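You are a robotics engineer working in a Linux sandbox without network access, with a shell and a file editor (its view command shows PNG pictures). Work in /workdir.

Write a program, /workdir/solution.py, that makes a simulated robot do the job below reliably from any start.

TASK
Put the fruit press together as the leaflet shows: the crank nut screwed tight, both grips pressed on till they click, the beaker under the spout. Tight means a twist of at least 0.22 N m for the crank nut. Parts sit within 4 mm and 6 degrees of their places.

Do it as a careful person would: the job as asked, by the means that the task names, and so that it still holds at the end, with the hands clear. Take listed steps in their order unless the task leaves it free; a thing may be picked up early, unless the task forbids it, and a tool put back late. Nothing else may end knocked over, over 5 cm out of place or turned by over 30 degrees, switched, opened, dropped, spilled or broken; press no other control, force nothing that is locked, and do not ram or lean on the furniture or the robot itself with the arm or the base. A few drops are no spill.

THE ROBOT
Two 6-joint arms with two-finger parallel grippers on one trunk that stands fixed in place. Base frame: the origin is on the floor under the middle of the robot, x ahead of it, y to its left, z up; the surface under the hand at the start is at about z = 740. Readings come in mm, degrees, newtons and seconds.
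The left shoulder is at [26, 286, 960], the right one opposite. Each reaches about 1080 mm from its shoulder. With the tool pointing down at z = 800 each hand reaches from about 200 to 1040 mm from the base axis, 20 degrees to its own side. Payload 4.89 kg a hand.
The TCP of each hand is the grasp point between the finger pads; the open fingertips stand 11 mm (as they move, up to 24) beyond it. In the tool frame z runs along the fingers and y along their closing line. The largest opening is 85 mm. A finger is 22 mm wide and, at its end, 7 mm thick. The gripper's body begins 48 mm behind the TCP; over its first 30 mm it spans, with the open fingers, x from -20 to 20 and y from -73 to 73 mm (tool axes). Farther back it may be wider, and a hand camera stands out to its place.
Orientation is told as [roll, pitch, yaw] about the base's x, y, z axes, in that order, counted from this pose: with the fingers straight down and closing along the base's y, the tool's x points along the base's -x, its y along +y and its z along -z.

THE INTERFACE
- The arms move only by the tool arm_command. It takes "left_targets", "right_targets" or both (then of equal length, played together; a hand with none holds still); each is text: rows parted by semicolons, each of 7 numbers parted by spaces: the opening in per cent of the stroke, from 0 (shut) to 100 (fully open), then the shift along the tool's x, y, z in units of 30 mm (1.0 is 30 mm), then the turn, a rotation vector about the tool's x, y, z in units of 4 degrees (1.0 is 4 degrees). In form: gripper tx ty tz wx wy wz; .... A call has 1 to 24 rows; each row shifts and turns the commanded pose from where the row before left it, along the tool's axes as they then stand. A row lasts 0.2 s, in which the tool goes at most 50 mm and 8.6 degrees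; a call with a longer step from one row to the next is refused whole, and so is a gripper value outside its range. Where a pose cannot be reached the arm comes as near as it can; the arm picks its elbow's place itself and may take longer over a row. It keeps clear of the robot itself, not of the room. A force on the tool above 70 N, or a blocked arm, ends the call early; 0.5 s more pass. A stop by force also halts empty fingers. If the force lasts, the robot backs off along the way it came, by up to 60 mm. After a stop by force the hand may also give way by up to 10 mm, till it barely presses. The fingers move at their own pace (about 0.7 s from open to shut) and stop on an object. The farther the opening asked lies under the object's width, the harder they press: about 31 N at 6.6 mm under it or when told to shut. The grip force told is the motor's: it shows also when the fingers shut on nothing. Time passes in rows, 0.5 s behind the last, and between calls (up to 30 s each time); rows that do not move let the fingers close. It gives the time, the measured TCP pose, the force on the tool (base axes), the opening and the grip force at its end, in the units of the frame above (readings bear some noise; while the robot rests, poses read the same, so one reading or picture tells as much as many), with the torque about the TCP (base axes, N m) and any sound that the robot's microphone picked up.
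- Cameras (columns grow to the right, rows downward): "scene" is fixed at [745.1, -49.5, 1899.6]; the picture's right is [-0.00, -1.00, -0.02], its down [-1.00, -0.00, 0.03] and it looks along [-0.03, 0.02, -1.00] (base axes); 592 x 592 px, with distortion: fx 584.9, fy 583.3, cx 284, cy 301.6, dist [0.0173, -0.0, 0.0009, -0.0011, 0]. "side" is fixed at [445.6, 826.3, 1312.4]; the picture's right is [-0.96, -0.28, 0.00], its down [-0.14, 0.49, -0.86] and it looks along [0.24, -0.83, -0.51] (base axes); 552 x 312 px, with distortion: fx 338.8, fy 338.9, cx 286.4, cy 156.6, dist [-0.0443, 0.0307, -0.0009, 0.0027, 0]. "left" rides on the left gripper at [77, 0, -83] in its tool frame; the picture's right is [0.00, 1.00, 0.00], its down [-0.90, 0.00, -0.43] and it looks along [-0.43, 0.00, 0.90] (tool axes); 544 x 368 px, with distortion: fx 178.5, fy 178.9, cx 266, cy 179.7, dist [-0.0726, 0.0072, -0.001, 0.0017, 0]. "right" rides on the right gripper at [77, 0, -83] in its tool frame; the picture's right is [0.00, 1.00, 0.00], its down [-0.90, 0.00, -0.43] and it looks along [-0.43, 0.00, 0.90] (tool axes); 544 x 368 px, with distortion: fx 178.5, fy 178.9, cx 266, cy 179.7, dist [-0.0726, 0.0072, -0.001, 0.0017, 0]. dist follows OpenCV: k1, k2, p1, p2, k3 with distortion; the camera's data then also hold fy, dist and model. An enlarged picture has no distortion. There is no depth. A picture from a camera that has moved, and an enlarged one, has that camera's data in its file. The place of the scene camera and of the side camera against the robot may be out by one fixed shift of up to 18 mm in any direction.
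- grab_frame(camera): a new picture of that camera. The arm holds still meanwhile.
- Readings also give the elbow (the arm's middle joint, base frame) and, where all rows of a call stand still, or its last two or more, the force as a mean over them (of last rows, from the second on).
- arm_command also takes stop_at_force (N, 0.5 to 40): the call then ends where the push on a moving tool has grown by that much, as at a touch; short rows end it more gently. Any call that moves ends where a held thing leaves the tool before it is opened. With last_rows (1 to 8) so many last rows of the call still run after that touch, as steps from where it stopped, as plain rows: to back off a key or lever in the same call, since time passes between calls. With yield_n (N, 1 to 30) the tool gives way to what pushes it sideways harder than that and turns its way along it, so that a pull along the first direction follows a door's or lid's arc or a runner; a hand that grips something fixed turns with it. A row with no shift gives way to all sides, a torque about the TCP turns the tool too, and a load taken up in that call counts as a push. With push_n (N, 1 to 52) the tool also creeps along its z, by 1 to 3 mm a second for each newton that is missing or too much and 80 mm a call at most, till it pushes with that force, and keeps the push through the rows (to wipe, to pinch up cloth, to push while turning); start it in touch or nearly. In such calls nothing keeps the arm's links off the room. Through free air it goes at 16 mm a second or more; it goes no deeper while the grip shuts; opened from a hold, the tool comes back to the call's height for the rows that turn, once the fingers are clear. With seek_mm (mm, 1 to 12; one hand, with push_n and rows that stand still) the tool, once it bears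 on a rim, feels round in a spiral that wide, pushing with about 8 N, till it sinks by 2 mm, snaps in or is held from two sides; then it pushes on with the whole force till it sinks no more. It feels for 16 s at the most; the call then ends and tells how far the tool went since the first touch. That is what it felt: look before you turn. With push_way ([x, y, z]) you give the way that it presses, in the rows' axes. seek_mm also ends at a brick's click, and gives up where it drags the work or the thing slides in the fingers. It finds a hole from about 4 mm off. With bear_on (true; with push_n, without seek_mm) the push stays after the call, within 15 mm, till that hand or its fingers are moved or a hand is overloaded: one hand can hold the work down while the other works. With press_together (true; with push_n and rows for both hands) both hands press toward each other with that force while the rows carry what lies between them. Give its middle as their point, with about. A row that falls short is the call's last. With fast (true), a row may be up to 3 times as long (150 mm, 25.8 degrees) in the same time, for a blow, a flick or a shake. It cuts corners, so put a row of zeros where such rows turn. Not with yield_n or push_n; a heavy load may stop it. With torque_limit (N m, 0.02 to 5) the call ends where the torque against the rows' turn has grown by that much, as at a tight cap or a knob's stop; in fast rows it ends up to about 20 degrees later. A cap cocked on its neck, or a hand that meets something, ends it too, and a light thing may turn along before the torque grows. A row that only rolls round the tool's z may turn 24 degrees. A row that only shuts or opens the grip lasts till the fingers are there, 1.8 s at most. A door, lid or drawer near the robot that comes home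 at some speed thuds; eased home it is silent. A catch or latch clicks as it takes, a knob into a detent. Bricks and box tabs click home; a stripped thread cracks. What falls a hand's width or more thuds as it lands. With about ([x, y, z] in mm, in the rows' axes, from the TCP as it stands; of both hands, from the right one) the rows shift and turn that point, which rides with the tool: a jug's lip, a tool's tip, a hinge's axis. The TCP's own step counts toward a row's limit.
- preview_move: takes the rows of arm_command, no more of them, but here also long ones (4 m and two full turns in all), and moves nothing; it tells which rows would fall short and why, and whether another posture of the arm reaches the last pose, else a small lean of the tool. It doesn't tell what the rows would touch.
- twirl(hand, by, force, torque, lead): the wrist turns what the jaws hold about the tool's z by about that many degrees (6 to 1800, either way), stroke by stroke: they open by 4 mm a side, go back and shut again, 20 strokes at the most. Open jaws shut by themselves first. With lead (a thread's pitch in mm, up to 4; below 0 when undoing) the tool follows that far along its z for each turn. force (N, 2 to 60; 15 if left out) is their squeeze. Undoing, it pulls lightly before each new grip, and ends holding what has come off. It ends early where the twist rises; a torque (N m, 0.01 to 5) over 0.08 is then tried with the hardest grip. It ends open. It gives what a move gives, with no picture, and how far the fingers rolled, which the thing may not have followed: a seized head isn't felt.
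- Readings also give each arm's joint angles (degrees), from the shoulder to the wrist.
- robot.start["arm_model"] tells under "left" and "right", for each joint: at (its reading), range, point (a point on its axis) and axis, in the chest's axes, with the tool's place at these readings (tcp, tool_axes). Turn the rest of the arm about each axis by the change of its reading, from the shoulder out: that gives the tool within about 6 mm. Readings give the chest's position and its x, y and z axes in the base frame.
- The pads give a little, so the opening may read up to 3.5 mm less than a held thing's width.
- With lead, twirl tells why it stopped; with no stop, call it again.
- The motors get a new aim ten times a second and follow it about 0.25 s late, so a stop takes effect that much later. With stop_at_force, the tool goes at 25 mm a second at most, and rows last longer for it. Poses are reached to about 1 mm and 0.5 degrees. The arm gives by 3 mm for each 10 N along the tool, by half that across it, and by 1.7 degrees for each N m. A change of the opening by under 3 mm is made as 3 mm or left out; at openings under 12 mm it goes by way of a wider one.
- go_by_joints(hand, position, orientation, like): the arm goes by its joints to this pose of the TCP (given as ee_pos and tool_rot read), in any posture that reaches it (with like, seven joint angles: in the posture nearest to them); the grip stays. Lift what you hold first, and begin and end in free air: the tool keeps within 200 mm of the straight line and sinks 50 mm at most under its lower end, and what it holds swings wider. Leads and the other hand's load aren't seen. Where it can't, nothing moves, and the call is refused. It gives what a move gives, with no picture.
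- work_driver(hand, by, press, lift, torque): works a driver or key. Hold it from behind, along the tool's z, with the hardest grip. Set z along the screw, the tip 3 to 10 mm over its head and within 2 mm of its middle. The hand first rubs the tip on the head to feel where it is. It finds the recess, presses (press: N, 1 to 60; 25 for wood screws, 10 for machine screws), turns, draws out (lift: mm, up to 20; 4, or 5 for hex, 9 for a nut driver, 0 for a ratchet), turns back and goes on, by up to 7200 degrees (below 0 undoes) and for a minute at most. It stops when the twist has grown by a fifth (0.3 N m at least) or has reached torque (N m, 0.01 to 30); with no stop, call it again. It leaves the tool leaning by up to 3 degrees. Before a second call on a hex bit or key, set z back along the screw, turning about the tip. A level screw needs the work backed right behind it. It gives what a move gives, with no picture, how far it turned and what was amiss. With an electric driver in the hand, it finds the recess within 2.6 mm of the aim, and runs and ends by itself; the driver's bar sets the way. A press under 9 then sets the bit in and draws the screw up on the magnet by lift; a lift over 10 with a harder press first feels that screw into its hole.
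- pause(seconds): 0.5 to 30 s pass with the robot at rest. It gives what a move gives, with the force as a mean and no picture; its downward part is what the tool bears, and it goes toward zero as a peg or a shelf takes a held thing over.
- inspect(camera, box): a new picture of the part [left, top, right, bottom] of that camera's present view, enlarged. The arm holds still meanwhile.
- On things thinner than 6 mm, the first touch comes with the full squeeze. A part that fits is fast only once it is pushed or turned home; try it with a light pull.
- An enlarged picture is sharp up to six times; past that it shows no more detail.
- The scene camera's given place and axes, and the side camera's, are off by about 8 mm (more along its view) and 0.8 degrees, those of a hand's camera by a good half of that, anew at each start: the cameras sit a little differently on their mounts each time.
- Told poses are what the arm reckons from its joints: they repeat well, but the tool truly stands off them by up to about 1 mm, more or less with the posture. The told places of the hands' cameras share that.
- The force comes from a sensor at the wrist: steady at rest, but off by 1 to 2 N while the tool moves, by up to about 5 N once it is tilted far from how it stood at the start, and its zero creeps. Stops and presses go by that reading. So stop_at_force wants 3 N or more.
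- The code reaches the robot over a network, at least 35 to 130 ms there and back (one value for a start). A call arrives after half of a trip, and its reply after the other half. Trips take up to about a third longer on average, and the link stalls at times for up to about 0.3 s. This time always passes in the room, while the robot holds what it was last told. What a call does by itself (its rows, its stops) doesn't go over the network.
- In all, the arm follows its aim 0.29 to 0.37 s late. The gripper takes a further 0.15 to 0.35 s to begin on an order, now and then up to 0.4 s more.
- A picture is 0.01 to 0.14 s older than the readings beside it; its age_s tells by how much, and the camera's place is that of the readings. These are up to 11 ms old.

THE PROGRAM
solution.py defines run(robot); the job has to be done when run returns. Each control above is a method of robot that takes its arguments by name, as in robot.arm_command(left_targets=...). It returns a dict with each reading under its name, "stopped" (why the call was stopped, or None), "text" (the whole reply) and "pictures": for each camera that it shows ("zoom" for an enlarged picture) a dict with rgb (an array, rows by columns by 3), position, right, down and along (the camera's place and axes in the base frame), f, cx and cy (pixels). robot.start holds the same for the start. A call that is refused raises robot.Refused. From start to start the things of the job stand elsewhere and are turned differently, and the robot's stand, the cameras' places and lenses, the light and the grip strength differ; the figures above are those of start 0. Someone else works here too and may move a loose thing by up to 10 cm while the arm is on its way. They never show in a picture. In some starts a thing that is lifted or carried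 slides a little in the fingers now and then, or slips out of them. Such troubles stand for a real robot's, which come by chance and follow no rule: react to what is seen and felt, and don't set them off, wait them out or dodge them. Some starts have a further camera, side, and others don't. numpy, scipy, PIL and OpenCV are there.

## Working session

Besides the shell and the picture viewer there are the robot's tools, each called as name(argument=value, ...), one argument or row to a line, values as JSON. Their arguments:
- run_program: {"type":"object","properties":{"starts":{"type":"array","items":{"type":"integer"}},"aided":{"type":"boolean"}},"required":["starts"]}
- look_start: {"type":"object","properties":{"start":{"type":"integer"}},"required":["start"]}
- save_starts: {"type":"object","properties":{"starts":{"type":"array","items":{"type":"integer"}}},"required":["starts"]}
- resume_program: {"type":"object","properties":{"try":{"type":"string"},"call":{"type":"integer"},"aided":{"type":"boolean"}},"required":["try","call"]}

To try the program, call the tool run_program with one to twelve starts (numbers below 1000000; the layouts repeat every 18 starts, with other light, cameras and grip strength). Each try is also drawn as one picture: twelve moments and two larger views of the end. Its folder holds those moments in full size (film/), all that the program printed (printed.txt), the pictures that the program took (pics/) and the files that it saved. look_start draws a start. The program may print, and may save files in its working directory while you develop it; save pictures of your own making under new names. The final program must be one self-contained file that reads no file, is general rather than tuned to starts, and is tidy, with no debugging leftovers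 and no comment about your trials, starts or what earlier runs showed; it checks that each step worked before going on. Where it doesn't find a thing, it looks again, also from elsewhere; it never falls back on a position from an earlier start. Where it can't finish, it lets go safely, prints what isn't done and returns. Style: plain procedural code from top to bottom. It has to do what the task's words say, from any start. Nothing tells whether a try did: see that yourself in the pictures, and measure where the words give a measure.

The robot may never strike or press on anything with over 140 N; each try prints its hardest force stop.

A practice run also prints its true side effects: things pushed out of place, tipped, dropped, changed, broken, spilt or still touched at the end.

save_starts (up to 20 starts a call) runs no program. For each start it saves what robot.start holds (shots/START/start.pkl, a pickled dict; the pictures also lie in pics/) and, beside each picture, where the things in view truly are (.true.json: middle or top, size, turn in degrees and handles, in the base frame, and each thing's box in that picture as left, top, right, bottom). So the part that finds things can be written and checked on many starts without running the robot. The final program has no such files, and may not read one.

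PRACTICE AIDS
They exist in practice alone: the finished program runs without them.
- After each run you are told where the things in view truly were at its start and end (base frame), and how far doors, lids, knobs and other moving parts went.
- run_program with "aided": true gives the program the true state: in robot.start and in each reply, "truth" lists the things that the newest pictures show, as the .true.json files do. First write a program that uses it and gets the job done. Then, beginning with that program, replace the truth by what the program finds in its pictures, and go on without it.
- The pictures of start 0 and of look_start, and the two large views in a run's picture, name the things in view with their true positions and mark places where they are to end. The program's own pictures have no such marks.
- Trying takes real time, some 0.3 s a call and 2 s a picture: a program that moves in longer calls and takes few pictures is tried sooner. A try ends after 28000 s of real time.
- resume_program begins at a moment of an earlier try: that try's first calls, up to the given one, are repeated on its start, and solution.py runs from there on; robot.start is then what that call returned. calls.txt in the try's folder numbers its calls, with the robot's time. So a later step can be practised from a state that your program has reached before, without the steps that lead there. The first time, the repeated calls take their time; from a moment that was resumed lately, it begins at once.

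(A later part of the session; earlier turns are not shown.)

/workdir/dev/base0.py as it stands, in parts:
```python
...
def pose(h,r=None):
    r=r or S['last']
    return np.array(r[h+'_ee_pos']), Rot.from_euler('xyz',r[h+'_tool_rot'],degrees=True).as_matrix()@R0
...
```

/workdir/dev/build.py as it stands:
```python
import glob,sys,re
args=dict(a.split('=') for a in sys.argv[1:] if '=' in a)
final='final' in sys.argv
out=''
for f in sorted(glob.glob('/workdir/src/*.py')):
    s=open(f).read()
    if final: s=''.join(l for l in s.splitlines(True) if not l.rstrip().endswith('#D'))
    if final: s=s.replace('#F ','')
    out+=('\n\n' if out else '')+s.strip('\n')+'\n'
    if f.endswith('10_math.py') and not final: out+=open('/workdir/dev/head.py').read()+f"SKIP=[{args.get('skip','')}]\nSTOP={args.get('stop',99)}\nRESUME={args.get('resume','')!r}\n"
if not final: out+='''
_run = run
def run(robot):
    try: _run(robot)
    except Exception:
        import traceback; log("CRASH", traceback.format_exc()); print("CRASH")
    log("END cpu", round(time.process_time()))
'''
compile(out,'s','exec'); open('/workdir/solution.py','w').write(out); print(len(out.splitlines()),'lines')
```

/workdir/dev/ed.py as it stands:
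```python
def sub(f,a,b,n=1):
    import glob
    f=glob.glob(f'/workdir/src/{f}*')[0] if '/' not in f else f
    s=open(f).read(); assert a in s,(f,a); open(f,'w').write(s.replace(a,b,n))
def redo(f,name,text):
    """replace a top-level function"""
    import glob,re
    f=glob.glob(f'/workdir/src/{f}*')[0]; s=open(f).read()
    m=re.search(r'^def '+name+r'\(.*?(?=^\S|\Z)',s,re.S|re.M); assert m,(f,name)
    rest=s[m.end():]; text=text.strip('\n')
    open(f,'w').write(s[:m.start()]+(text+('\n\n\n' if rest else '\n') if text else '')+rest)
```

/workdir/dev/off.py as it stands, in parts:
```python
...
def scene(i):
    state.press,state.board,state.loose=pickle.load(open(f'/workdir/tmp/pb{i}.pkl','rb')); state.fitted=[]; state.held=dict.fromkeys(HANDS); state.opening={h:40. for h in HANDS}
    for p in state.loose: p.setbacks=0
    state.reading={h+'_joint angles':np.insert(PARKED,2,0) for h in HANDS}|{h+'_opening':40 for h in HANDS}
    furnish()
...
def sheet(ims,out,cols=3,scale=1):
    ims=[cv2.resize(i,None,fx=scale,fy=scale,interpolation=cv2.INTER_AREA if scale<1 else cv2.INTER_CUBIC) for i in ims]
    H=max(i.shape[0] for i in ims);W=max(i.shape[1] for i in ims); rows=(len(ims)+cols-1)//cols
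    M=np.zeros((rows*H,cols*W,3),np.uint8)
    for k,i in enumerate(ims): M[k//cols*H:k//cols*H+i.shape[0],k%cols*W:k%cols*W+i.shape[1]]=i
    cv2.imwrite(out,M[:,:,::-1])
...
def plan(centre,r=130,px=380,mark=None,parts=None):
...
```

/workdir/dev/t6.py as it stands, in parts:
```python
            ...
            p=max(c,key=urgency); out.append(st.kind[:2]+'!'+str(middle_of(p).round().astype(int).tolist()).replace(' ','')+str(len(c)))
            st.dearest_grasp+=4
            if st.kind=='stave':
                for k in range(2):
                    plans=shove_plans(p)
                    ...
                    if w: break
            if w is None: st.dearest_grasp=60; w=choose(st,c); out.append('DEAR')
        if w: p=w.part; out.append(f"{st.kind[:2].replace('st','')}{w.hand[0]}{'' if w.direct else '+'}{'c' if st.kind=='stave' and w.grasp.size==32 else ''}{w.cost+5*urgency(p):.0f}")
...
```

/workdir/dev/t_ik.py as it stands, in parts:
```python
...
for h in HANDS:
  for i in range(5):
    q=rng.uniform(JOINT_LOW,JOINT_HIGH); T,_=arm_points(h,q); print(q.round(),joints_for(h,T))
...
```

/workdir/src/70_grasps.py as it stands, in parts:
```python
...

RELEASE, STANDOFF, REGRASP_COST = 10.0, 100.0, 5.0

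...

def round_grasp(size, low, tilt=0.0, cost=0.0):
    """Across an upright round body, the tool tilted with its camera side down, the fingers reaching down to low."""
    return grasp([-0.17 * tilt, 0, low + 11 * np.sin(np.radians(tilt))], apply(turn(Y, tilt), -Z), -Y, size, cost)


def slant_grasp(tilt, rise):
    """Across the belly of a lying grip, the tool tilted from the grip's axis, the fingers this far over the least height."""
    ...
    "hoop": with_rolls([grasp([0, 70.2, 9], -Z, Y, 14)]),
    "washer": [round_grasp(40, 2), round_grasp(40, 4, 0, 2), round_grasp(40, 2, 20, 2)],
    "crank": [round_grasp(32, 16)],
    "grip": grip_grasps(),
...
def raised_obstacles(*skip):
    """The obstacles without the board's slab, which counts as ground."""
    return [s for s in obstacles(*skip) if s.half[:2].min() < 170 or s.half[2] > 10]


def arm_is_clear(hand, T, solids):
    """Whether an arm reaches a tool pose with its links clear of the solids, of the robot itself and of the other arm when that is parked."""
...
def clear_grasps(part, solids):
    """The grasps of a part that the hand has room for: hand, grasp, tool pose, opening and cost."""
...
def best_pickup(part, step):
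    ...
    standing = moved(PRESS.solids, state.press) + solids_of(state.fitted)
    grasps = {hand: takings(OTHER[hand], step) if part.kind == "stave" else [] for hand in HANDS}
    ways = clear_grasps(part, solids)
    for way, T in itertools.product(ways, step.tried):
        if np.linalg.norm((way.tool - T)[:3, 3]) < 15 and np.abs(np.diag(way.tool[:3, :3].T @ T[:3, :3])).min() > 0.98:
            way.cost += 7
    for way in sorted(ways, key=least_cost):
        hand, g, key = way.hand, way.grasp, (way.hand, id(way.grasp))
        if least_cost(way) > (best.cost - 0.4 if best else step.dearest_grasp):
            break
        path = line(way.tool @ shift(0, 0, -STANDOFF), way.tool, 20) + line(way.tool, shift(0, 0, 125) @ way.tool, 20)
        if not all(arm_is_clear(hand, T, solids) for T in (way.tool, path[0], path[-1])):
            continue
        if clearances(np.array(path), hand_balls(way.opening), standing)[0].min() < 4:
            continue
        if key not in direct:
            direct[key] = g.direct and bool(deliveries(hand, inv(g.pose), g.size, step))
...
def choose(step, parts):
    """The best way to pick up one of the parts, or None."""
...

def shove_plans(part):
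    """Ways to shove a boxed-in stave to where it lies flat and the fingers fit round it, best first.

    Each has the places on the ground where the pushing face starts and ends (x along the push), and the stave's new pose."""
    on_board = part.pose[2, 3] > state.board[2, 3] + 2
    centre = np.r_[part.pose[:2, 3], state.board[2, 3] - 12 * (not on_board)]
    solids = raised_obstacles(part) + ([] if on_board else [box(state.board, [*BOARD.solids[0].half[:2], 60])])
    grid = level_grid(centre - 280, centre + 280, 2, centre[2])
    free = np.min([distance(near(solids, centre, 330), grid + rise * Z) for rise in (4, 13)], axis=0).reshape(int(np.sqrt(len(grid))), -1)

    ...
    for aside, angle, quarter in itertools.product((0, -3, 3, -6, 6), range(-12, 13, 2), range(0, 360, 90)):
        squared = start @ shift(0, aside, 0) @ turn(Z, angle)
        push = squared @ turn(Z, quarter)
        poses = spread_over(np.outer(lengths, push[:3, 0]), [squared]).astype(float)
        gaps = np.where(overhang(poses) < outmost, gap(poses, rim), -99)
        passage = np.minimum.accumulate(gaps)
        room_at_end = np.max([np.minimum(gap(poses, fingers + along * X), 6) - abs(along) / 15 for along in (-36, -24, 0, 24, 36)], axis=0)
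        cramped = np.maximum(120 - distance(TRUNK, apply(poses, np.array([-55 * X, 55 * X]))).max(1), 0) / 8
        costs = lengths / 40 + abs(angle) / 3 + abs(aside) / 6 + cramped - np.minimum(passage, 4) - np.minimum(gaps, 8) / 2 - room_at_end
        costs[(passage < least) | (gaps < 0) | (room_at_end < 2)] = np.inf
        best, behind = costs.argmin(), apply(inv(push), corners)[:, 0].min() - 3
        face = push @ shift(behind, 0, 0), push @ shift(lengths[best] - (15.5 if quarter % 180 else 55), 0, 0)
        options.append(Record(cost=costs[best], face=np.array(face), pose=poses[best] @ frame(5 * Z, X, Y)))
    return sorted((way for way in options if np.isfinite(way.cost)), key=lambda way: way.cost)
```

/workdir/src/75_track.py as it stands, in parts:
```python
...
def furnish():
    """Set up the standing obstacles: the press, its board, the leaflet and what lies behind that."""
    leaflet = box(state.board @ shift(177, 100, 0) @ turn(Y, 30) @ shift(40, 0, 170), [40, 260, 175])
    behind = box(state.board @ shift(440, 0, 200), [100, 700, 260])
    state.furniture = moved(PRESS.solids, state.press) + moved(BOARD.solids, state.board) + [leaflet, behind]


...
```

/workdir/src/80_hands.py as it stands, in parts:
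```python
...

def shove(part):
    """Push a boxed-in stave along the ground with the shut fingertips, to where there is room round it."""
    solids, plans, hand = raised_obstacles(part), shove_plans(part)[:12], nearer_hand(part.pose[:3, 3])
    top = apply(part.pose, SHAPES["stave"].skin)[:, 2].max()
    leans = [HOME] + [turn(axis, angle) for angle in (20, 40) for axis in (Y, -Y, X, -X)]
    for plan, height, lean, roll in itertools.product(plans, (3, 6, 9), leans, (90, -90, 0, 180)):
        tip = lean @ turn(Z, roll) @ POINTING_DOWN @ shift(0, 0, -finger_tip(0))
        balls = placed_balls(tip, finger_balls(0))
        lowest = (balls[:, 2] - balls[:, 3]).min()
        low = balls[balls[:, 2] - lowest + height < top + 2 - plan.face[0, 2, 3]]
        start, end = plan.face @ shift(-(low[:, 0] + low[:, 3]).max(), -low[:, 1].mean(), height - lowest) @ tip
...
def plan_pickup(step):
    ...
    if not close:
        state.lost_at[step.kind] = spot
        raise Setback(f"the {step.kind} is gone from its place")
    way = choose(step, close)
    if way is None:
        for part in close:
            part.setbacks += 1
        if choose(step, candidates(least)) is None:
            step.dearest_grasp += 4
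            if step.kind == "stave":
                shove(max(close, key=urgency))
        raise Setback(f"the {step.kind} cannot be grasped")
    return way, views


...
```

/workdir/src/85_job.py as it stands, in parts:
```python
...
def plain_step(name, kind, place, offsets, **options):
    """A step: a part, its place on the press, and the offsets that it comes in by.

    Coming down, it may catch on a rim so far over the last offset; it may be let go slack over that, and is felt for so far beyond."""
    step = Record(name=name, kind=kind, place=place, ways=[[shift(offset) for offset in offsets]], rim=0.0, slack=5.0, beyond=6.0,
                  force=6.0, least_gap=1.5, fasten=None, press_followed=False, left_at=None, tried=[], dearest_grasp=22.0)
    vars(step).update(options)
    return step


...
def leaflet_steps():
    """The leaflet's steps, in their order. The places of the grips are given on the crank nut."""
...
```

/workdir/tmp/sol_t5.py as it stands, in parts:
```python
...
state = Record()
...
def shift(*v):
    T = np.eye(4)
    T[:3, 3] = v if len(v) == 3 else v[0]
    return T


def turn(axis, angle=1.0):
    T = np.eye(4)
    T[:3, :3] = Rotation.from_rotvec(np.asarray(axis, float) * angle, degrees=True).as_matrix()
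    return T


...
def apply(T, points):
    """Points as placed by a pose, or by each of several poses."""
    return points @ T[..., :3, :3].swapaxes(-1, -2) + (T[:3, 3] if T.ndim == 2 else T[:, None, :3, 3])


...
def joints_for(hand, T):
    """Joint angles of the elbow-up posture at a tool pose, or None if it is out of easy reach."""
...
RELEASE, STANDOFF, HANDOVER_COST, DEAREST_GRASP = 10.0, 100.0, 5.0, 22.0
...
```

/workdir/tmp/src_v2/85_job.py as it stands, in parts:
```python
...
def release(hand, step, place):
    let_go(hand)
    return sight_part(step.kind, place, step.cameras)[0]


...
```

```bash
cd /workdir && export OMP_NUM_THREADS=1
(python dev/t6.py 0:450:30 1:450:80 3:450:-20 4:450:30 5:450:130 6:450:30 7:450:80 8:450:-20 10:450:30 11:450:130 > tmp/t6a.txt 2>&1 &  python dev/t6.py 12:450:80 13:450:30 16:450:-20 17:450:30 2:800:130 9:800:-20 10:800:-20 14:800:130 15:800:130 12:800:-20 > tmp/t6b.txt 2>&1; wait); cat tmp/t6a.txt tmp/t6b.txt
```

```text
0:450:30 41s dir4 plr4 blr5 blr2 l2 l3 l2 l+9 l+8 l+8 l+10 l+9 l+10 st![298,297,757]1 l+8 hol2 war6 crr2 grr6 grr+15 bel3
1:450:80 24s dir4 plr4 blr5 blr2 l+10 l2 l3 l+9 l+9 l+8 l+10 r+11 r+11 l+18 hol2 war5 crr2 grr5 grr7 bel3
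3:450:-20 35s dir4 plr4 blr5 blr2 l3 l2 l2 l+8 l+8 l+11 l+c13 l+19 l+20 l+8 hol2 war3 cr![249,-260,765]1 DEAR FAIL grr4 grr+15 bel3
4:450:30 29s dir4 plr4 blr5 blr5 l4 l7 l2 l2 l+9 l+9 l+8 l+8 l+8 l+11 hol2 war4 crr3 grr4 grr6 bel3
5:450:130 43s dir4 plr4 blr5 blr2 l2 l2 l+8 l+9 l+9 r+10 l+10 l+10 l+10 l+c13 hol2 war4 crr2 grr5 grr6 bel3
6:450:30 69s dir4 plr4 blr5 blr2 l2 l2 l2 l+8 l+10 l+8 l+11 l+14 st![218,125,755]2 DEAR FAIL st![214,315,752]1 l+10 hol2 wal17 crr2 grr4 grr+15 bel3
7:450:80 42s dir4 plr4 blr5 blr2 l2 l4 l2 l2 l+8 r+9 r+9 l+9 l+12 st![226,363,758]1 l+c15 hol2 war4 crr2 grr4 grr+15 bel3
8:450:-20 28s dir4 plr4 blr5 blr2 l3 l3 l2 l+8 l+8 l+13 l+12 l+c13 l+18 st![296,343,759]1 l+11 hol2 war3 crl10 grr4 grr+15 bel3
10:450:30 56s dir4 plr3 blr5 blr2 l2 l2 l+8 l+10 l+10 l+8 l+9 r+9 l+12 l+16 hol2 war4 crl10 grr6 grr+13 bel3
11:450:130 48s dir4 plr4 blr5 blr2 l8 l+10 r+8 l+8 l+8 l+10 l+11 l+9 l+9 l+11 hol2 war6 crr2 grr4 grr4 bel3
12:450:80 47s dir4 plr4 blr5 blr2 l2 l2 l2 r+8 r+8 l+11 l+10 l+9 l+13 st![298,418,757]1 l+10 hol2 war2 crr2 grr4 grr+13 bel3
13:450:30 30s dir4 plr3 blr5 blr2 l+9 l4 l2 l+8 r+8 l+8 l+8 l+9 l+12 st![228,298,758]1 l+8 hol2 war2 crr2 grr3 grr+13 bel3
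16:450:-20 32s dir4 plr4 blr5 blr2 l2 l2 l2 l2 l+8 l+8 l+9 l+c12 l+13 l+18 hol2 war2 crl9 grr5 grr+13 bel3
17:450:30 27s dir4 plr4 blr5 blr2 l+10 l2 l2 l7 l+9 r+9 l+8 l+8 l+9 st![360,351,757]1 l+8 hol2 war2 crr2 grr4 grr+13 bel3
2:800:130 44s dir4 plr4 blr5 blr5 l2 l3 l2 l+8 r+11 l+8 l+8 l+8 l+10 l+9 hol2 war5 crl8 grr5 grr4 bel3
9:800:-20 44s dir4 plr3 blr5 blr2 l+9 l+10 l5 l+8 l+9 r+8 l+8 l+10 l+8 l+11 hol2 war2 crr2 grr4 grr4 bel3
10:800:-20 44s dir4 plr3 blr5 blr2 l4 l+7 l+9 l+9 l+8 l+8 l+9 r+9 l+12 l+16 hol2 war4 crr2 grr4 grr4 bel3
14:800:130 101s dir4 plr4 blr5 blr5 l2 r+8 r+12 l+10 r+17 l+9 l+10 l+9 l+11 l+17 hol2 war5 crl8 grr4 grr4 bel3
15:800:130 59s dir4 plr4 blr5 blr5 l2 l2 l2 l+8 r+12 l+8 l+8 l+8 l+8 l+13 hol2 war5 crl6 grr4 grr4 bel3
12:800:-20 54s dir4 plr3 blr5 blr2 l4 l+8 l4 r+8 r+8 l+10 l+c15 l+9 st![821,99,757]2 l+14 st![648,318,757]1 l+9 hol2 war2 crr2 grr3 grr4 bel3
```

```bash
cd /workdir && export OMP_NUM_THREADS=1 && cat > tmp/e1.py <<'EOF'
exec(open('/workdir/dev/ed.py').read())
sub('70','def round_grasp(size, low, tilt=0.0, cost=0.0):','def round_grasp(size, low, tilt=0.0, cost=0.0, direct=True):')
sub('70','apply(turn(Y, tilt), -Z), -Y, size, cost)\n\n\ndef slant','apply(turn(Y, tilt), -Z), -Y, size, cost, direct)\n\n\ndef slant')
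sub('70','round_grasp(40, 2, 20, 2)],','round_grasp(40, 2, 20, 2), round_grasp(40, 1.5, 38, 5, False)],')
sub('70','[round_grasp(32, 16)],','[round_grasp(32, 16), round_grasp(32, 15, 20, 4, False), round_grasp(32, 15, 38, 5, False)],')
EOF
python tmp/e1.py
cat > tmp/s6.py <<'EOF'
exec(open('/workdir/dev/off.py').read())
class Stop(Exception): pass
def travel(hand,*T): raise Stop
log=print
scene(6); D=shift(450-state.press[0,3],30-state.press[1,3],0)
state.press,state.board=D@state.press,D@state.board
for p in state.loose: p.pose=D@p.pose
furnish()
state.loose=[p for p in state.loose if p.kind!='stave' or p.pose[0,3]<222]
c=[p for p in state.loose if p.kind=='stave']; st=leaflet_steps()[12]
ims=[]
for p in c:
    print(p.pose.round(2))
    for k in range(3):
        ims.append(plan(p.pose[:3,3],r=200,px=400,mark=p))
        W=clear_grasps(p,raised_obstacles(p)); print(len(W),sum(joints_for(w.hand,w.tool) is not None for w in W),sum(arm_is_clear(w.hand,w.tool,raised_obstacles(p)) for w in W))
        w=choose(st,[p]); print('choose',w and (w.hand,w.cost))
        if w: break
        plans=shove_plans(p); print([(round(q.cost,1),(q.pose[:3,3]-p.pose[:3,3]).round().tolist()) for q in plans[:6]])
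        try: shove(p); print('NOSHOVE'); break
        except Stop: p.pose=plans[0].pose
sheet(ims,'/workdir/tmp/a.png',3)
EOF
python tmp/s6.py
```

```text
[[ -0.9    0.44   0.02 213.68]
 [ -0.04  -0.02  -1.   315.37]
 [ -0.44  -0.9    0.03 752.4 ]
 [  0.     0.     0.     1.  ]]
712 306 0
choose None
[(np.float64(6.7), [-4.0, 165.0, -8.0]), (np.float64(8.1), [-7.0, 165.0, -8.0]), (np.float64(10.0), [-1.0, 200.0, -8.0]), (np.float64(11.2), [-5.0, 200.0, -8.0])]
shove left [217.89 244.23 768.04] [  1.69 168.28   0.  ] [-0.64  0.01 -0.77] -90 3
576 156 0
choose None
[(np.float64(-4.2), [-2.0, 70.0, 0.0]), (np.float64(-3.9), [0.0, 70.0, 0.0]), (np.float64(-3.8), [10.0, 69.0, 0.0]), (np.float64(-3.8), [13.0, 69.0, 0.0]), (np.float64(-3.6), [15.0, 68.0, 0.0]), (np.float64(-3.4), [8.0, 70.0, 0.0])]
shove left [214.48 415.16 768.04] [ 0.73 72.8   0.  ] [-0.64  0.01 -0.77] -90 3
960 224 32
choose ('left', np.float64(11.462914004028544))
[[ -0.9   -0.42   0.1  218.23]
 [  0.11  -0.     0.99 124.72]
 [ -0.41   0.91   0.05 754.57]
 [  0.     0.     0.     1.  ]]
1384 720 0
choose None
[(np.float64(-6.7), [1.0, 10.0, 2.0]), (np.float64(-6.4), [2.0, -10.0, 2.0]), (np.float64(-5.9), [1.0, 10.0, 2.0]), (np.float64(-5.8), [1.0, 10.0, 2.0]), (np.float64(-5.7), [4.0, 10.0, 2.0]), (np.float64(-5.7), [4.0, 10.0, 2.0])]
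shove left [210.96  54.21 779.24] [ 1.36 13.21  0.  ] [ 0.  0. -1.] 90 3
1004 756 0
choose None
[(np.float64(-6.2), [1.0, -15.0, 0.0]), (np.float64(-5.8), [-1.0, -10.0, 0.0]), (np.float64(-5.6), [2.0, -10.0, 0.0]), (np.float64(-5.3), [1.0, 10.0, 0.0]), (np.float64(-5.2), [2.0, -40.0, 0.0]), (np.float64(-5.2), [0.0, -20.0, 0.0])]
shove left [228.32 193.29 779.63] [ -1.83 -17.71   0.  ] [ 0.04  0.34 -0.94] 90 3
952 755 2
choose None
[(np.float64(-6.4), [1.0, 10.0, 0.0]), (np.float64(-6.1), [1.0, 10.0, 0.0]), (np.float64(-6.1), [0.0, -25.0, 0.0]), (np.float64(-5.9), [-1.0, -10.0, 0.0]), (np.float64(-5.4), [2.0, -20.0, 0.0]), (np.float64(-5.2), [0.0, 10.0, 0.0])]
shove left [214.03  54.78 779.24] [ 1.31 12.73  0.  ] [ 0.  0. -1.] 90 3
```

View /workdir/tmp/a.png

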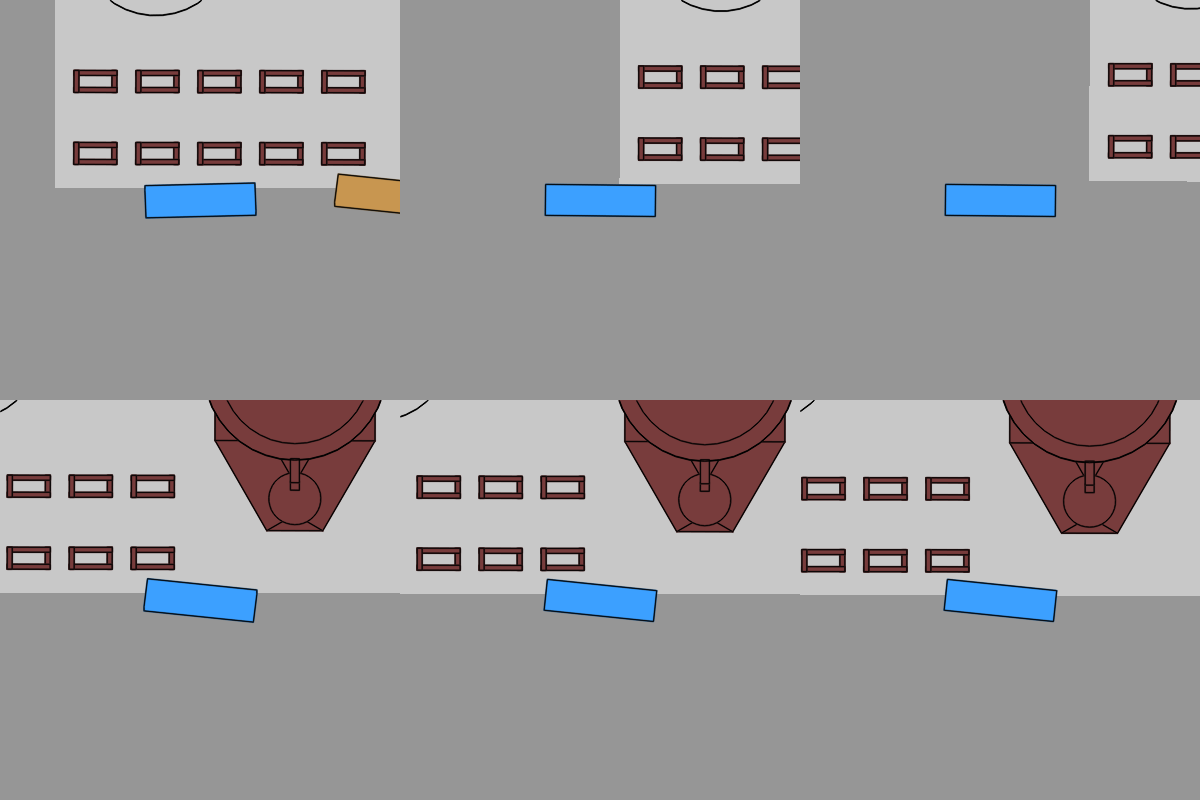

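```bash
cd /workdir && export OMP_NUM_THREADS=1 && cat > tmp/e1.py <<'EOF'
exec(open('/workdir/dev/ed.py').read())
sub('70','def shove_plans(part):\n    """Ways to shove a boxed-in stave to where it lies flat and the fingers fit round it, best first.','def shove_plans(part, wanted):\n    """Ways to shove a boxed-in stave, by a wanted length or more, to where it lies flat and the fingers fit round it, best first.')
sub('70','''        costs = lengths / 40 + abs(angle) / 3 + abs(aside) / 6 + cramped - np.minimum(passage, 4) - np.minimum(gaps, 8) / 2 - room_at_end
''','''        costs = np.maximum(lengths / 40, (wanted - lengths) / 5) + abs(angle) / 3 + abs(aside) / 6 + cramped
        costs -= np.minimum(passage, 4) + np.minimum(gaps, 8) / 2 + room_at_end
''')
sub('80','def shove(part):','def shove(part, wanted):')
sub('80','shove_plans(part)[:12]','shove_plans(part, wanted)[:12]')
sub('80','''            step.dearest_grasp += 4
            if step.kind == "stave":
                shove(max(close, key=urgency))''','''            step.impasses += 1
            if step.kind == "stave":
                shove(max(close, key=urgency), 30 * ((step.impasses - 1) % 4))''')
sub('70','step.dearest_grasp','DEAREST_GRASP + 4 * step.impasses')
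sub('70','RELEASE, STANDOFF, REGRASP_COST = 10.0, 100.0, 5.0','RELEASE, STANDOFF, REGRASP_COST, DEAREST_GRASP = 10.0, 100.0, 5.0, 22.0')
sub('85','dearest_grasp=22.0','impasses=0')
sub('/workdir/dev/t6.py','st.dearest_grasp+=4','st.impasses+=1')
sub('/workdir/dev/t6.py','range(2):','range(5):')
sub('/workdir/dev/t6.py','plans=shove_plans(p)','plans=shove_plans(p,30*(k%4))')
sub('/workdir/dev/t6.py','try: shove(p)','try: shove(p,30*(k%4))')
sub('/workdir/dev/t6.py','st.dearest_grasp=60','st.impasses=10')
sub('/workdir/tmp/s6.py','range(3)','range(6)')
sub('/workdir/tmp/s6.py','shove_plans(p)','shove_plans(p,30*(k%4))')
sub('/workdir/tmp/s6.py','shove(p)','shove(p,30*(k%4))')
EOF
python tmp/e1.py; (python tmp/s6.py > tmp/t6a.txt 2>&1 & python dev/t6.py 3:450:-20 6:450:30 >tmp/t6b.txt 2>&1; wait); sed 's/np.float64//g' tmp/t6a.txt tmp/t6b.txt
```

```text
[[ -0.9    0.44   0.02 213.68]
 [ -0.04  -0.02  -1.   315.37]
 [ -0.44  -0.9    0.03 752.4 ]
 [  0.     0.     0.     1.  ]]
712 306 0
choose None
[((6.7), [-4.0, 165.0, -8.0]), ((8.1), [-7.0, 165.0, -8.0]), ((10.0), [-1.0, 200.0, -8.0]), ((11.2), [-5.0, 200.0, -8.0])]
shove left [217.89 244.23 768.04] [  1.69 168.28   0.  ] [-0.64  0.01 -0.77] -90 3
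576 156 0
choose None
[((-4.2), [-2.0, 70.0, 0.0]), ((-3.9), [0.0, 70.0, 0.0]), ((-3.8), [10.0, 69.0, 0.0]), ((-3.8), [13.0, 69.0, 0.0]), ((-3.6), [15.0, 68.0, 0.0]), ((-3.4), [8.0, 70.0, 0.0])]
shove left [214.48 415.16 768.04] [ 0.73 72.8   0.  ] [-0.64  0.01 -0.77] -90 3
960 224 32
choose ('left', (11.462914004028544))
[[ -0.9   -0.42   0.1  218.23]
 [  0.11  -0.     0.99 124.72]
 [ -0.41   0.91   0.05 754.57]
 [  0.     0.     0.     1.  ]]
1384 720 0
choose None
[((-6.7), [1.0, 10.0, 2.0]), ((-6.4), [2.0, -10.0, 2.0]), ((-5.9), [1.0, 10.0, 2.0]), ((-5.8), [1.0, 10.0, 2.0]), ((-5.7), [4.0, 10.0, 2.0]), ((-5.7), [4.0, 10.0, 2.0])]
shove left [210.96  54.21 779.24] [ 1.36 13.21  0.  ] [ 0.  0. -1.] 90 3
1004 756 0
choose None
[((-5.7), [-0.0, -30.0, 0.0]), ((-5.2), [2.0, -40.0, 0.0]), ((-5.0), [1.0, -30.0, 0.0]), ((-4.9), [-2.0, -25.0, 0.0]), ((-4.5), [3.0, -41.0, 0.0]), ((-4.3), [-1.0, -30.0, 0.0])]
shove left [228.32 193.29 779.63] [ -3.37 -32.63   0.  ] [ 0.04  0.34 -0.94] 90 3
1128 900 2
choose None
[((-4.7), [0.0, -55.0, 0.0]), ((-4.1), [-1.0, -55.0, 0.0]), ((-4.0), [2.0, -55.0, 0.0]), ((-3.6), [-2.0, -55.0, 0.0]), ((-3.4), [1.0, -55.0, 0.0]), ((-3.4), [4.0, 55.0, 0.0])]
shove left [231.8  168.56 779.24] [ -5.93 -57.49   0.  ] [ 0.  0. -1.] 90 3
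1200 1006 56
choose ('left', (11.389223552798693))
3:450:-20 41s dir4 plr4 blr5 blr2 l3 l2 l2 l+8 l+8 l+11 l+c13 l+19 l+20 l+8 hol2 war3 crr+12 grr4 grr+15 bel3
6:450:30 62s dir4 plr4 blr5 blr2 l2 l2 l2 l+8 l+10 l+8 l+11 l+14 st![218,125,755]2 l+12 st![214,315,752]1 l+10 hol2 war+15 crr2 grr4 grr+15 bel3
```

```bash
cd /workdir && python dev/build.py
```

```text
2161 lines
```

run_program(
  starts=[45,50,35,24,28,36,48,62,56],
  aided=true,
)

```text
start 45: the program ran to its end; ended at 1802 s after 970 calls; force stops 0; side effects: none; picture: runs/021_start45/film.png
truly, at the start (base frame, mm): drain disc middle [495.0, -170.0, 762.0], turned -90.0 degrees; pressing plate middle [583.0, -329.0, 764.0], turned -94.0 degrees; packing block middle [375.0, -160.0, 770.0], turned -90.0 degrees; packing block middle [356.0, -264.0, 770.0], turned -52.0 degrees; thrust washer middle [375.0, -340.0, 757.0], turned -90.0 degrees; oak stave middle [212.0, 433.0, 751.0], turned 180.0 degrees; oak stave middle [348.0, 345.0, 806.0], turned -76.0 degrees; oak stave middle [350.0, 158.0, 769.0], turned 165.0 degrees; oak stave middle [245.0, 122.0, 765.0], turned -71.0 degrees; oak stave middle [387.0, -107.0, 757.0], turned 88.0 degrees; oak stave middle [519.0, 537.0, 745.0], turned -23.0 degrees; oak stave middle [326.0, 358.0, 807.0], turned -90.0 degrees; oak stave middle [227.0, 269.0, 764.0], turned 100.0 degrees; oak stave middle [399.0, 143.0, 797.0], turned 38.0 degrees; oak stave middle [260.0, 77.0, 757.0], turned 168.0 degrees; iron hoop middle [475.0, 360.0, 761.0], turned -90.0 degrees
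truly, at the end (base frame, mm): drain disc middle [451.0, 30.0, 828.0], turned -100.0 degrees; pressing plate middle [451.0, 31.0, 851.0], turned -74.0 degrees; packing block middle [450.0, 31.0, 882.0], turned -33.0 degrees; packing block middle [451.0, 31.0, 918.0], turned 46.0 degrees; thrust washer middle [451.0, 30.0, 941.0], turned 7.0 degrees; oak stave middle [398.0, 69.0, 873.0], turned -126.0 degrees; oak stave middle [515.0, 30.0, 873.0], turned -90.0 degrees; oak stave middle [397.0, -8.0, 873.0], turned 125.0 degrees; oak stave middle [503.0, 69.0, 873.0], turned 126.0 degrees; oak stave middle [431.0, -31.0, 873.0], turned 162.0 degrees; oak stave middle [385.0, 31.0, 873.0], turned -90.0 degrees; oak stave middle [502.0, -8.0, 873.0], turned -126.0 degrees; oak stave middle [470.0, -32.0, 873.0], turned -162.0 degrees; oak stave middle [430.0, 93.0, 873.0], turned -162.0 degrees; oak stave middle [471.0, 91.0, 873.0], turned 162.0 degrees; iron hoop middle [450.0, 31.0, 921.0], turned -137.0 degrees

start 50: the program ran to its end; ended at 1635 s after 822 calls; force stops 0; side effects: none; picture: runs/021_start50/film.png
truly, at the start (base frame, mm): drain disc middle [543.0, -189.0, 762.0], turned 27.0 degrees; pressing plate middle [479.0, -340.0, 765.0], turned 100.0 degrees; packing block middle [340.0, -179.0, 770.0], turned 68.0 degrees; packing block middle [343.0, -250.0, 770.0], turned -89.0 degrees; thrust washer middle [329.0, -331.0, 757.0], turned 179.0 degrees; oak stave middle [369.0, 369.0, 757.0], turned -16.0 degrees; oak stave middle [413.0, 174.0, 757.0], turned 123.0 degrees; oak stave middle [231.0, -25.0, 757.0], turned 140.0 degrees; oak stave middle [232.0, 77.0, 757.0], turned 58.0 degrees; oak stave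 middle [410.0, -94.0, 757.0], turned -106.0 degrees; oak stave middle [292.0, 435.0, 757.0], turned -7.0 degrees; oak stave middle [286.0, 314.0, 807.0], turned 55.0 degrees; oak stave middle [551.0, 223.0, 757.0], turned 7.0 degrees; oak stave middle [236.0, 119.0, 757.0], turned -117.0 degrees; oak stave middle [439.0, 236.0, 757.0], turned 109.0 degrees; iron hoop middle [475.0, 360.0, 761.0], turned -90.0 degrees
truly, at the end (base frame, mm): drain disc middle [450.0, 31.0, 828.0], turned 15.0 degrees; pressing plate middle [450.0, 31.0, 851.0], turned 173.0 degrees; packing block middle [451.0, 30.0, 882.0], turned 133.0 degrees; packing block middle [450.0, 30.0, 918.0], turned -12.0 degrees; thrust washer middle [450.0, 30.0, 941.0], turned -122.0 degrees; oak stave middle [385.0, 30.0, 873.0], turned -90.0 degrees; oak stave middle [469.0, -32.0, 873.0], turned -162.0 degrees; oak stave middle [502.0, -8.0, 873.0], turned -126.0 degrees; oak stave middle [397.0, -8.0, 873.0], turned -54.0 degrees; oak stave middle [430.0, 92.0, 873.0], turned 18.0 degrees; oak stave middle [471.0, 92.0, 873.0], turned -18.0 degrees; oak stave middle [515.0, 29.0, 873.0], turned -90.0 degrees; oak stave middle [430.0, -32.0, 873.0], turned -19.0 degrees; oak stave middle [398.0, 68.0, 873.0], turned 54.0 degrees; oak stave middle [503.0, 69.0, 873.0], turned -54.0 degrees; iron hoop middle [451.0, 29.0, 921.0], turned -75.0 degrees

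start 35: the program ran to its end; ended at 1454 s after 759 calls; force stops 0; side effects: none; picture: runs/021_start35/film.png
truly, at the start (base frame, mm): drain disc middle [476.0, -191.0, 762.0], turned 0.0 degrees; pressing plate middle [695.0, -320.0, 765.0], turned -90.0 degrees; packing block middle [577.0, -178.0, 770.0], turned 4.0 degrees; packing block middle [649.0, -152.0, 770.0], turned 72.0 degrees; thrust washer middle [575.0, -340.0, 757.0], turned -90.0 degrees; oak stave middle [571.0, 464.0, 756.0], turned 37.0 degrees; oak stave middle [524.0, 190.0, 773.0], turned 132.0 degrees; oak stave middle [589.0, 121.0, 804.0], turned 25.0 degrees; oak stave middle [444.0, 28.0, 775.0], turned 143.0 degrees; oak stave middle [564.0, 256.0, 807.0], turned 14.0 degrees; oak stave middle [427.0, 470.0, 795.0], turned 31.0 degrees; oak stave middle [604.0, 183.0, 757.0], turned 118.0 degrees; oak stave middle [489.0, 298.0, 807.0], turned -103.0 degrees; oak stave middle [559.0, 351.0, 757.0], turned 179.0 degrees; oak stave middle [736.0, 182.0, 757.0], turned 158.0 degrees; iron hoop middle [675.0, 360.0, 761.0], turned -90.0 degrees
truly, at the end (base frame, mm): drain disc middle [650.0, 30.0, 828.0], turned -39.0 degrees; pressing plate middle [650.0, 30.0, 851.0], turned -6.0 degrees; packing block middle [650.0, 30.0, 882.0], turned 58.0 degrees; packing block middle [649.0, 30.0, 918.0], turned 128.0 degrees; thrust washer middle [649.0, 30.0, 941.0], turned -43.0 degrees; oak stave middle [597.0, 68.0, 873.0], turned 54.0 degrees; oak stave middle [670.0, 91.0, 873.0], turned 162.0 degrees; oak stave middle [714.0, 30.0, 873.0], turned -90.0 degrees; oak stave middle [630.0, -32.0, 873.0], turned 162.0 degrees; oak stave middle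 [671.0, -32.0, 873.0], turned 18.0 degrees; oak stave middle [703.0, 67.0, 873.0], turned -54.0 degrees; oak stave middle [630.0, 91.0, 873.0], turned 18.0 degrees; oak stave middle [702.0, -8.0, 873.0], turned -126.0 degrees; oak stave middle [584.0, 30.0, 873.0], turned -90.0 degrees; oak stave middle [597.0, -9.0, 873.0], turned -53.0 degrees; iron hoop middle [650.0, 30.0, 921.0], turned -74.0 degrees

start 24: the program ran to its end; ended at 1725 s after 836 calls; force stops 0; side effects: none; picture: runs/021_start24/film.png
truly, at the start (base frame, mm): drain disc middle [851.0, -91.0, 762.0], turned -2.0 degrees; pressing plate middle [891.0, -276.0, 765.0], turned -154.0 degrees; packing block middle [716.0, -91.0, 770.0], turned -74.0 degrees; packing block middle [692.0, -228.0, 770.0], turned 47.0 degrees; thrust washer middle [598.0, -316.0, 757.0], turned 92.0 degrees; oak stave middle [703.0, 505.0, 757.0], turned 66.0 degrees; oak stave middle [596.0, 356.0, 772.0], turned 126.0 degrees; oak stave middle [567.0, 175.0, 754.0], turned -7.0 degrees; oak stave middle [623.0, 306.0, 772.0], turned -33.0 degrees; oak stave middle [669.0, 311.0, 807.0], turned 29.0 degrees; oak stave middle [563.0, 365.0, 752.0], turned 2.0 degrees; oak stave middle [703.0, 385.0, 807.0], turned 75.0 degrees; oak stave middle [720.0, 307.0, 757.0], turned -173.0 degrees; oak stave middle [717.0, 205.0, 807.0], turned -159.0 degrees; oak stave middle [805.0, 214.0, 757.0], turned -75.0 degrees; iron hoop middle [825.0, 410.0, 761.0], turned -90.0 degrees
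truly, at the end (base frame, mm): drain disc middle [800.0, 80.0, 828.0], turned -44.0 degrees; pressing plate middle [800.0, 80.0, 851.0], turned -83.0 degrees; packing block middle [800.0, 80.0, 882.0], turned -13.0 degrees; packing block middle [801.0, 79.0, 918.0], turned 112.0 degrees; thrust washer middle [800.0, 80.0, 941.0], turned 162.0 degrees; oak stave middle [780.0, 18.0, 873.0], turned 163.0 degrees; oak stave middle [821.0, 141.0, 873.0], turned -18.0 degrees; oak stave middle [780.0, 142.0, 873.0], turned -162.0 degrees; oak stave middle [820.0, 18.0, 873.0], turned -162.0 degrees; oak stave middle [853.0, 118.0, 873.0], turned -54.0 degrees; oak stave middle [747.0, 42.0, 873.0], turned 126.0 degrees; oak stave middle [865.0, 79.0, 873.0], turned -90.0 degrees; oak stave middle [748.0, 118.0, 873.0], turned 54.0 degrees; oak stave middle [852.0, 41.0, 873.0], turned -126.0 degrees; oak stave middle [735.0, 80.0, 873.0], turned 90.0 degrees; iron hoop middle [800.0, 80.0, 921.0], turned -87.0 degrees

start 28: the program ran to its end; ended at 1748 s after 926 calls; force stops 0; side effects: none; picture: runs/021_start28/film.png
truly, at the start (base frame, mm): drain disc middle [645.0, -153.0, 762.0], turned 117.0 degrees; pressing plate middle [638.0, -297.0, 765.0], turned -2.0 degrees; packing block middle [458.0, -87.0, 770.0], turned -106.0 degrees; packing block middle [475.0, -200.0, 770.0], turned -90.0 degrees; thrust washer middle [475.0, -290.0, 757.0], turned -90.0 degrees; oak stave middle [389.0, 520.0, 752.0], turned 90.0 degrees; oak stave middle [361.0, 147.0, 757.0], turned -49.0 degrees; oak stave middle [331.0, 252.0, 765.0], turned 57.0 degrees; oak stave middle [536.0, 202.0, 757.0], turned -89.0 degrees; oak stave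 middle [356.0, -63.0, 757.0], turned -120.0 degrees; oak stave middle [464.0, 450.0, 807.0], turned -121.0 degrees; oak stave middle [429.0, 246.0, 772.0], turned -103.0 degrees; oak stave middle [511.0, 263.0, 807.0], turned 45.0 degrees; oak stave middle [565.0, 279.0, 757.0], turned -32.0 degrees; oak stave middle [489.0, 297.0, 757.0], turned 141.0 degrees; iron hoop middle [575.0, 410.0, 761.0], turned -90.0 degrees
truly, at the end (base frame, mm): drain disc middle [551.0, 81.0, 828.0], turned 118.0 degrees; pressing plate middle [551.0, 80.0, 851.0], turned 81.0 degrees; packing block middle [551.0, 80.0, 918.0], turned 147.0 degrees; packing block middle [550.0, 81.0, 882.0], turned -44.0 degrees; thrust washer middle [551.0, 79.0, 941.0], turned -15.0 degrees; oak stave middle [486.0, 80.0, 873.0], turned 90.0 degrees; oak stave middle [530.0, 142.0, 873.0], turned 18.0 degrees; oak stave middle [570.0, 18.0, 873.0], turned -162.0 degrees; oak stave middle [498.0, 118.0, 873.0], turned -126.0 degrees; oak stave middle [499.0, 42.0, 873.0], turned -54.0 degrees; oak stave middle [614.0, 80.0, 873.0], turned 90.0 degrees; oak stave middle [603.0, 117.0, 873.0], turned -54.0 degrees; oak stave middle [603.0, 41.0, 873.0], turned 54.0 degrees; oak stave middle [570.0, 141.0, 873.0], turned 162.0 degrees; oak stave middle [530.0, 18.0, 873.0], turned -18.0 degrees; iron hoop middle [549.0, 80.0, 922.0], turned 171.0 degrees

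start 36: the program ran to its end; ended at 2762 s after 1515 calls; force stops 1, the hardest at 70 N; side effects: none; picture: runs/021_start36/film.png
truly, at the start (base frame, mm): drain disc middle [845.0, -220.0, 762.0], turned -90.0 degrees; pressing plate middle [845.0, -370.0, 765.0], turned -90.0 degrees; packing block middle [695.0, -167.0, 770.0], turned -46.0 degrees; packing block middle [725.0, -300.0, 770.0], turned -90.0 degrees; thrust washer middle [635.0, -356.0, 757.0], turned -130.0 degrees; oak stave middle [633.0, 356.0, 807.0], turned -125.0 degrees; oak stave middle [664.0, 37.0, 763.0], turned 162.0 degrees; oak stave middle [648.0, 247.0, 757.0], turned -8.0 degrees; oak stave middle [735.0, 133.0, 757.0], turned 169.0 degrees; oak stave middle [793.0, 99.0, 767.0], turned 173.0 degrees; oak stave middle [710.0, 376.0, 757.0], turned 4.0 degrees; oak stave middle [682.0, 308.0, 807.0], turned -90.0 degrees; oak stave middle [632.0, 308.0, 807.0], turned -111.0 degrees; oak stave middle [891.0, 125.0, 757.0], turned -178.0 degrees; oak stave middle [870.0, 106.0, 766.0], turned -174.0 degrees; iron hoop middle [796.0, 266.0, 761.0], turned -83.0 degrees
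truly, at the end (base frame, mm): drain disc middle [801.0, -20.0, 828.0], turned -117.0 degrees; pressing plate middle [800.0, -20.0, 851.0], turned -13.0 degrees; packing block middle [801.0, -21.0, 882.0], turned 5.0 degrees; packing block middle [800.0, -20.0, 918.0], turned -6.0 degrees; thrust washer middle [799.0, -20.0, 941.0], turned -55.0 degrees; oak stave middle [853.0, -58.0, 873.0], turned 54.0 degrees; oak stave middle [820.0, 41.0, 873.0], turned -17.0 degrees; oak stave middle [735.0, -20.0, 873.0], turned -90.0 degrees; oak stave middle [820.0, -81.0, 873.0], turned -162.0 degrees; oak stave middle [748.0, 18.0, 873.0], turned -126.0 degrees; oak stave middle [780.0, 42.0, 873.0], turned -162.0 degrees; oak stave middle [852.0, 18.0, 873.0], turned -54.0 degrees; oak stave middle [865.0, -20.0, 873.0], turned -90.0 degrees; oak stave middle [747.0, -58.0, 873.0], turned -54.0 degrees; oak stave middle [780.0, -82.0, 873.0], turned 162.0 degrees; iron hoop middle [799.0, -21.0, 921.0], turned -156.0 degrees
Not done: second grip, beaker. Stopped because the grip is gone from its place.

start 48: the program ran to its end; ended at 1642 s after 814 calls; force stops 0; side effects: none; picture: runs/021_start48/film.png
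truly, at the start (base frame, mm): drain disc middle [595.0, -170.0, 762.0], turned -90.0 degrees; pressing plate middle [654.0, -329.0, 765.0], turned -10.0 degrees; packing block middle [497.0, -195.0, 770.0], turned 17.0 degrees; packing block middle [529.0, -276.0, 770.0], turned -179.0 degrees; thrust washer middle [517.0, -390.0, 757.0], turned 66.0 degrees; oak stave middle [397.0, 368.0, 757.0], turned -5.0 degrees; oak stave middle [509.0, 228.0, 757.0], turned -78.0 degrees; oak stave middle [540.0, 197.0, 807.0], turned 73.0 degrees; oak stave middle [574.0, 222.0, 774.0], turned 162.0 degrees; oak stave middle [373.0, -144.0, 757.0], turned -72.0 degrees; oak stave middle [408.0, 451.0, 807.0], turned 68.0 degrees; oak stave middle [454.0, 116.0, 761.0], turned 171.0 degrees; oak stave middle [570.0, 149.0, 757.0], turned 88.0 degrees; oak stave middle [394.0, 283.0, 807.0], turned 22.0 degrees; oak stave middle [350.0, -73.0, 757.0], turned 8.0 degrees; iron hoop middle [575.0, 360.0, 761.0], turned -90.0 degrees
truly, at the end (base frame, mm): drain disc middle [550.0, 30.0, 828.0], turned -119.0 degrees; pressing plate middle [550.0, 30.0, 851.0], turned -29.0 degrees; packing block middle [550.0, 30.0, 882.0], turned 62.0 degrees; packing block middle [550.0, 31.0, 918.0], turned -124.0 degrees; thrust washer middle [550.0, 30.0, 941.0], turned 103.0 degrees; oak stave middle [485.0, 30.0, 873.0], turned 90.0 degrees; oak stave middle [569.0, 91.0, 873.0], turned 162.0 degrees; oak stave middle [603.0, -8.0, 873.0], turned 54.0 degrees; oak stave middle [530.0, -32.0, 873.0], turned -19.0 degrees; oak stave middle [497.0, -8.0, 873.0], turned -54.0 degrees; oak stave middle [615.0, 29.0, 873.0], turned -90.0 degrees; oak stave middle [530.0, 92.0,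 873.0], turned 18.0 degrees; oak stave middle [498.0, 68.0, 873.0], turned -126.0 degrees; oak stave middle [602.0, 67.0, 873.0], turned -54.0 degrees; oak stave middle [570.0, -32.0, 873.0], turned -162.0 degrees; iron hoop middle [550.0, 31.0, 921.0], turned -93.0 degrees

start 62: the program ran to its end; ended at 1565 s after 782 calls; force stops 0; side effects: none; picture: runs/021_start62/film.png
truly, at the start (base frame, mm): drain disc middle [829.0, -92.0, 762.0], turned 90.0 degrees; pressing plate middle [852.0, -249.0, 765.0], turned -28.0 degrees; packing block middle [681.0, -30.0, 770.0], turned 20.0 degrees; packing block middle [672.0, -129.0, 770.0], turned 67.0 degrees; thrust washer middle [682.0, -308.0, 754.0], turned 152.0 degrees; oak stave middle [596.0, 493.0, 757.0], turned 172.0 degrees; oak stave middle [545.0, 151.0, 757.0], turned 7.0 degrees; oak stave middle [588.0, 211.0, 760.0], turned 175.0 degrees; oak stave middle [668.0, 287.0, 757.0], turned 179.0 degrees; oak stave middle [669.0, 376.0, 807.0], turned -101.0 degrees; oak stave middle [534.0, 572.0, 753.0], turned -65.0 degrees; oak stave middle [602.0, 333.0, 807.0], turned -147.0 degrees; oak stave middle [739.0, 252.0, 757.0], turned 84.0 degrees; oak stave middle [613.0, 393.0, 807.0], turned 80.0 degrees; oak stave middle [741.0, 278.0, 763.0], turned -97.0 degrees; iron hoop middle [775.0, 460.0, 761.0], turned -90.0 degrees
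truly, at the end (base frame, mm): drain disc middle [751.0, 130.0, 828.0], turned 49.0 degrees; pressing plate middle [751.0, 130.0, 851.0], turned 49.0 degrees; packing block middle [750.0, 129.0, 882.0], turned 72.0 degrees; packing block middle [751.0, 130.0, 918.0], turned 40.0 degrees; thrust washer middle [751.0, 130.0, 941.0], turned -94.0 degrees; oak stave middle [685.0, 130.0, 873.0], turned -90.0 degrees; oak stave middle [770.0, 191.0, 873.0], turned -17.0 degrees; oak stave middle [770.0, 69.0, 873.0], turned -162.0 degrees; oak stave middle [699.0, 167.0, 873.0], turned 54.0 degrees; oak stave middle [815.0, 130.0, 873.0], turned 90.0 degrees; oak stave middle [698.0, 91.0, 873.0], turned 126.0 degrees; oak stave middle [803.0, 92.0, 873.0], turned -126.0 degrees; oak stave middle [731.0, 189.0, 873.0], turned 18.0 degrees; oak stave middle [802.0, 168.0, 873.0], turned -54.0 degrees; oak stave middle [730.0, 68.0, 873.0], turned -18.0 degrees; iron hoop middle [750.0, 128.0, 922.0], turned -155.0 degrees

start 56: the program ran to its end; ended at 1509 s after 753 calls; force stops 0; side effects: none; picture: runs/021_start56/film.png
truly, at the start (base frame, mm): drain disc middle [541.0, -149.0, 762.0], turned 90.0 degrees; pressing plate middle [569.0, -321.0, 765.0], turned -105.0 degrees; packing block middle [368.0, -123.0, 770.0], turned 166.0 degrees; packing block middle [375.0, -250.0, 770.0], turned -90.0 degrees; thrust washer middle [384.0, -386.0, 757.0], turned 72.0 degrees; oak stave middle [295.0, 449.0, 807.0], turned -152.0 degrees; oak stave middle [299.0, 237.0, 807.0], turned 71.0 degrees; oak stave middle [512.0, 263.0, 757.0], turned -89.0 degrees; oak stave middle [391.0, 173.0, 757.0], turned -140.0 degrees; oak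 stave middle [254.0, 104.0, 757.0], turned 32.0 degrees; oak stave middle [226.0, 446.0, 757.0], turned -35.0 degrees; oak stave middle [235.0, 138.0, 770.0], turned -43.0 degrees; oak stave middle [247.0, 52.0, 807.0], turned -130.0 degrees; oak stave middle [505.0, 215.0, 757.0], turned 73.0 degrees; oak stave middle [510.0, 171.0, 757.0], turned 87.0 degrees; iron hoop middle [475.0, 360.0, 761.0], turned -90.0 degrees
truly, at the end (base frame, mm): drain disc middle [451.0, 30.0, 828.0], turned 64.0 degrees; pressing plate middle [449.0, 30.0, 851.0], turned -16.0 degrees; packing block middle [451.0, 30.0, 882.0], turned -140.0 degrees; packing block middle [450.0, 30.0, 918.0], turned -8.0 degrees; thrust washer middle [450.0, 29.0, 941.0], turned 155.0 degrees; oak stave middle [503.0, 67.0, 873.0], turned 126.0 degrees; oak stave middle [515.0, 29.0, 873.0], turned -90.0 degrees; oak stave middle [430.0, 91.0, 873.0], turned 18.0 degrees; oak stave middle [469.0, 91.0, 873.0], turned 161.0 degrees; oak stave middle [430.0, -32.0, 873.0], turned -18.0 degrees; oak stave middle [385.0, 29.0, 873.0], turned 90.0 degrees; oak stave middle [469.0, -32.0, 873.0], turned 18.0 degrees; oak stave middle [503.0, -9.0, 873.0], turned -126.0 degrees; oak stave middle [397.0, -8.0, 873.0], turned 126.0 degrees; oak stave middle [397.0, 68.0, 873.0], turned -126.0 degrees; iron hoop middle [449.0, 30.0, 921.0], turned -92.0 degrees
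```

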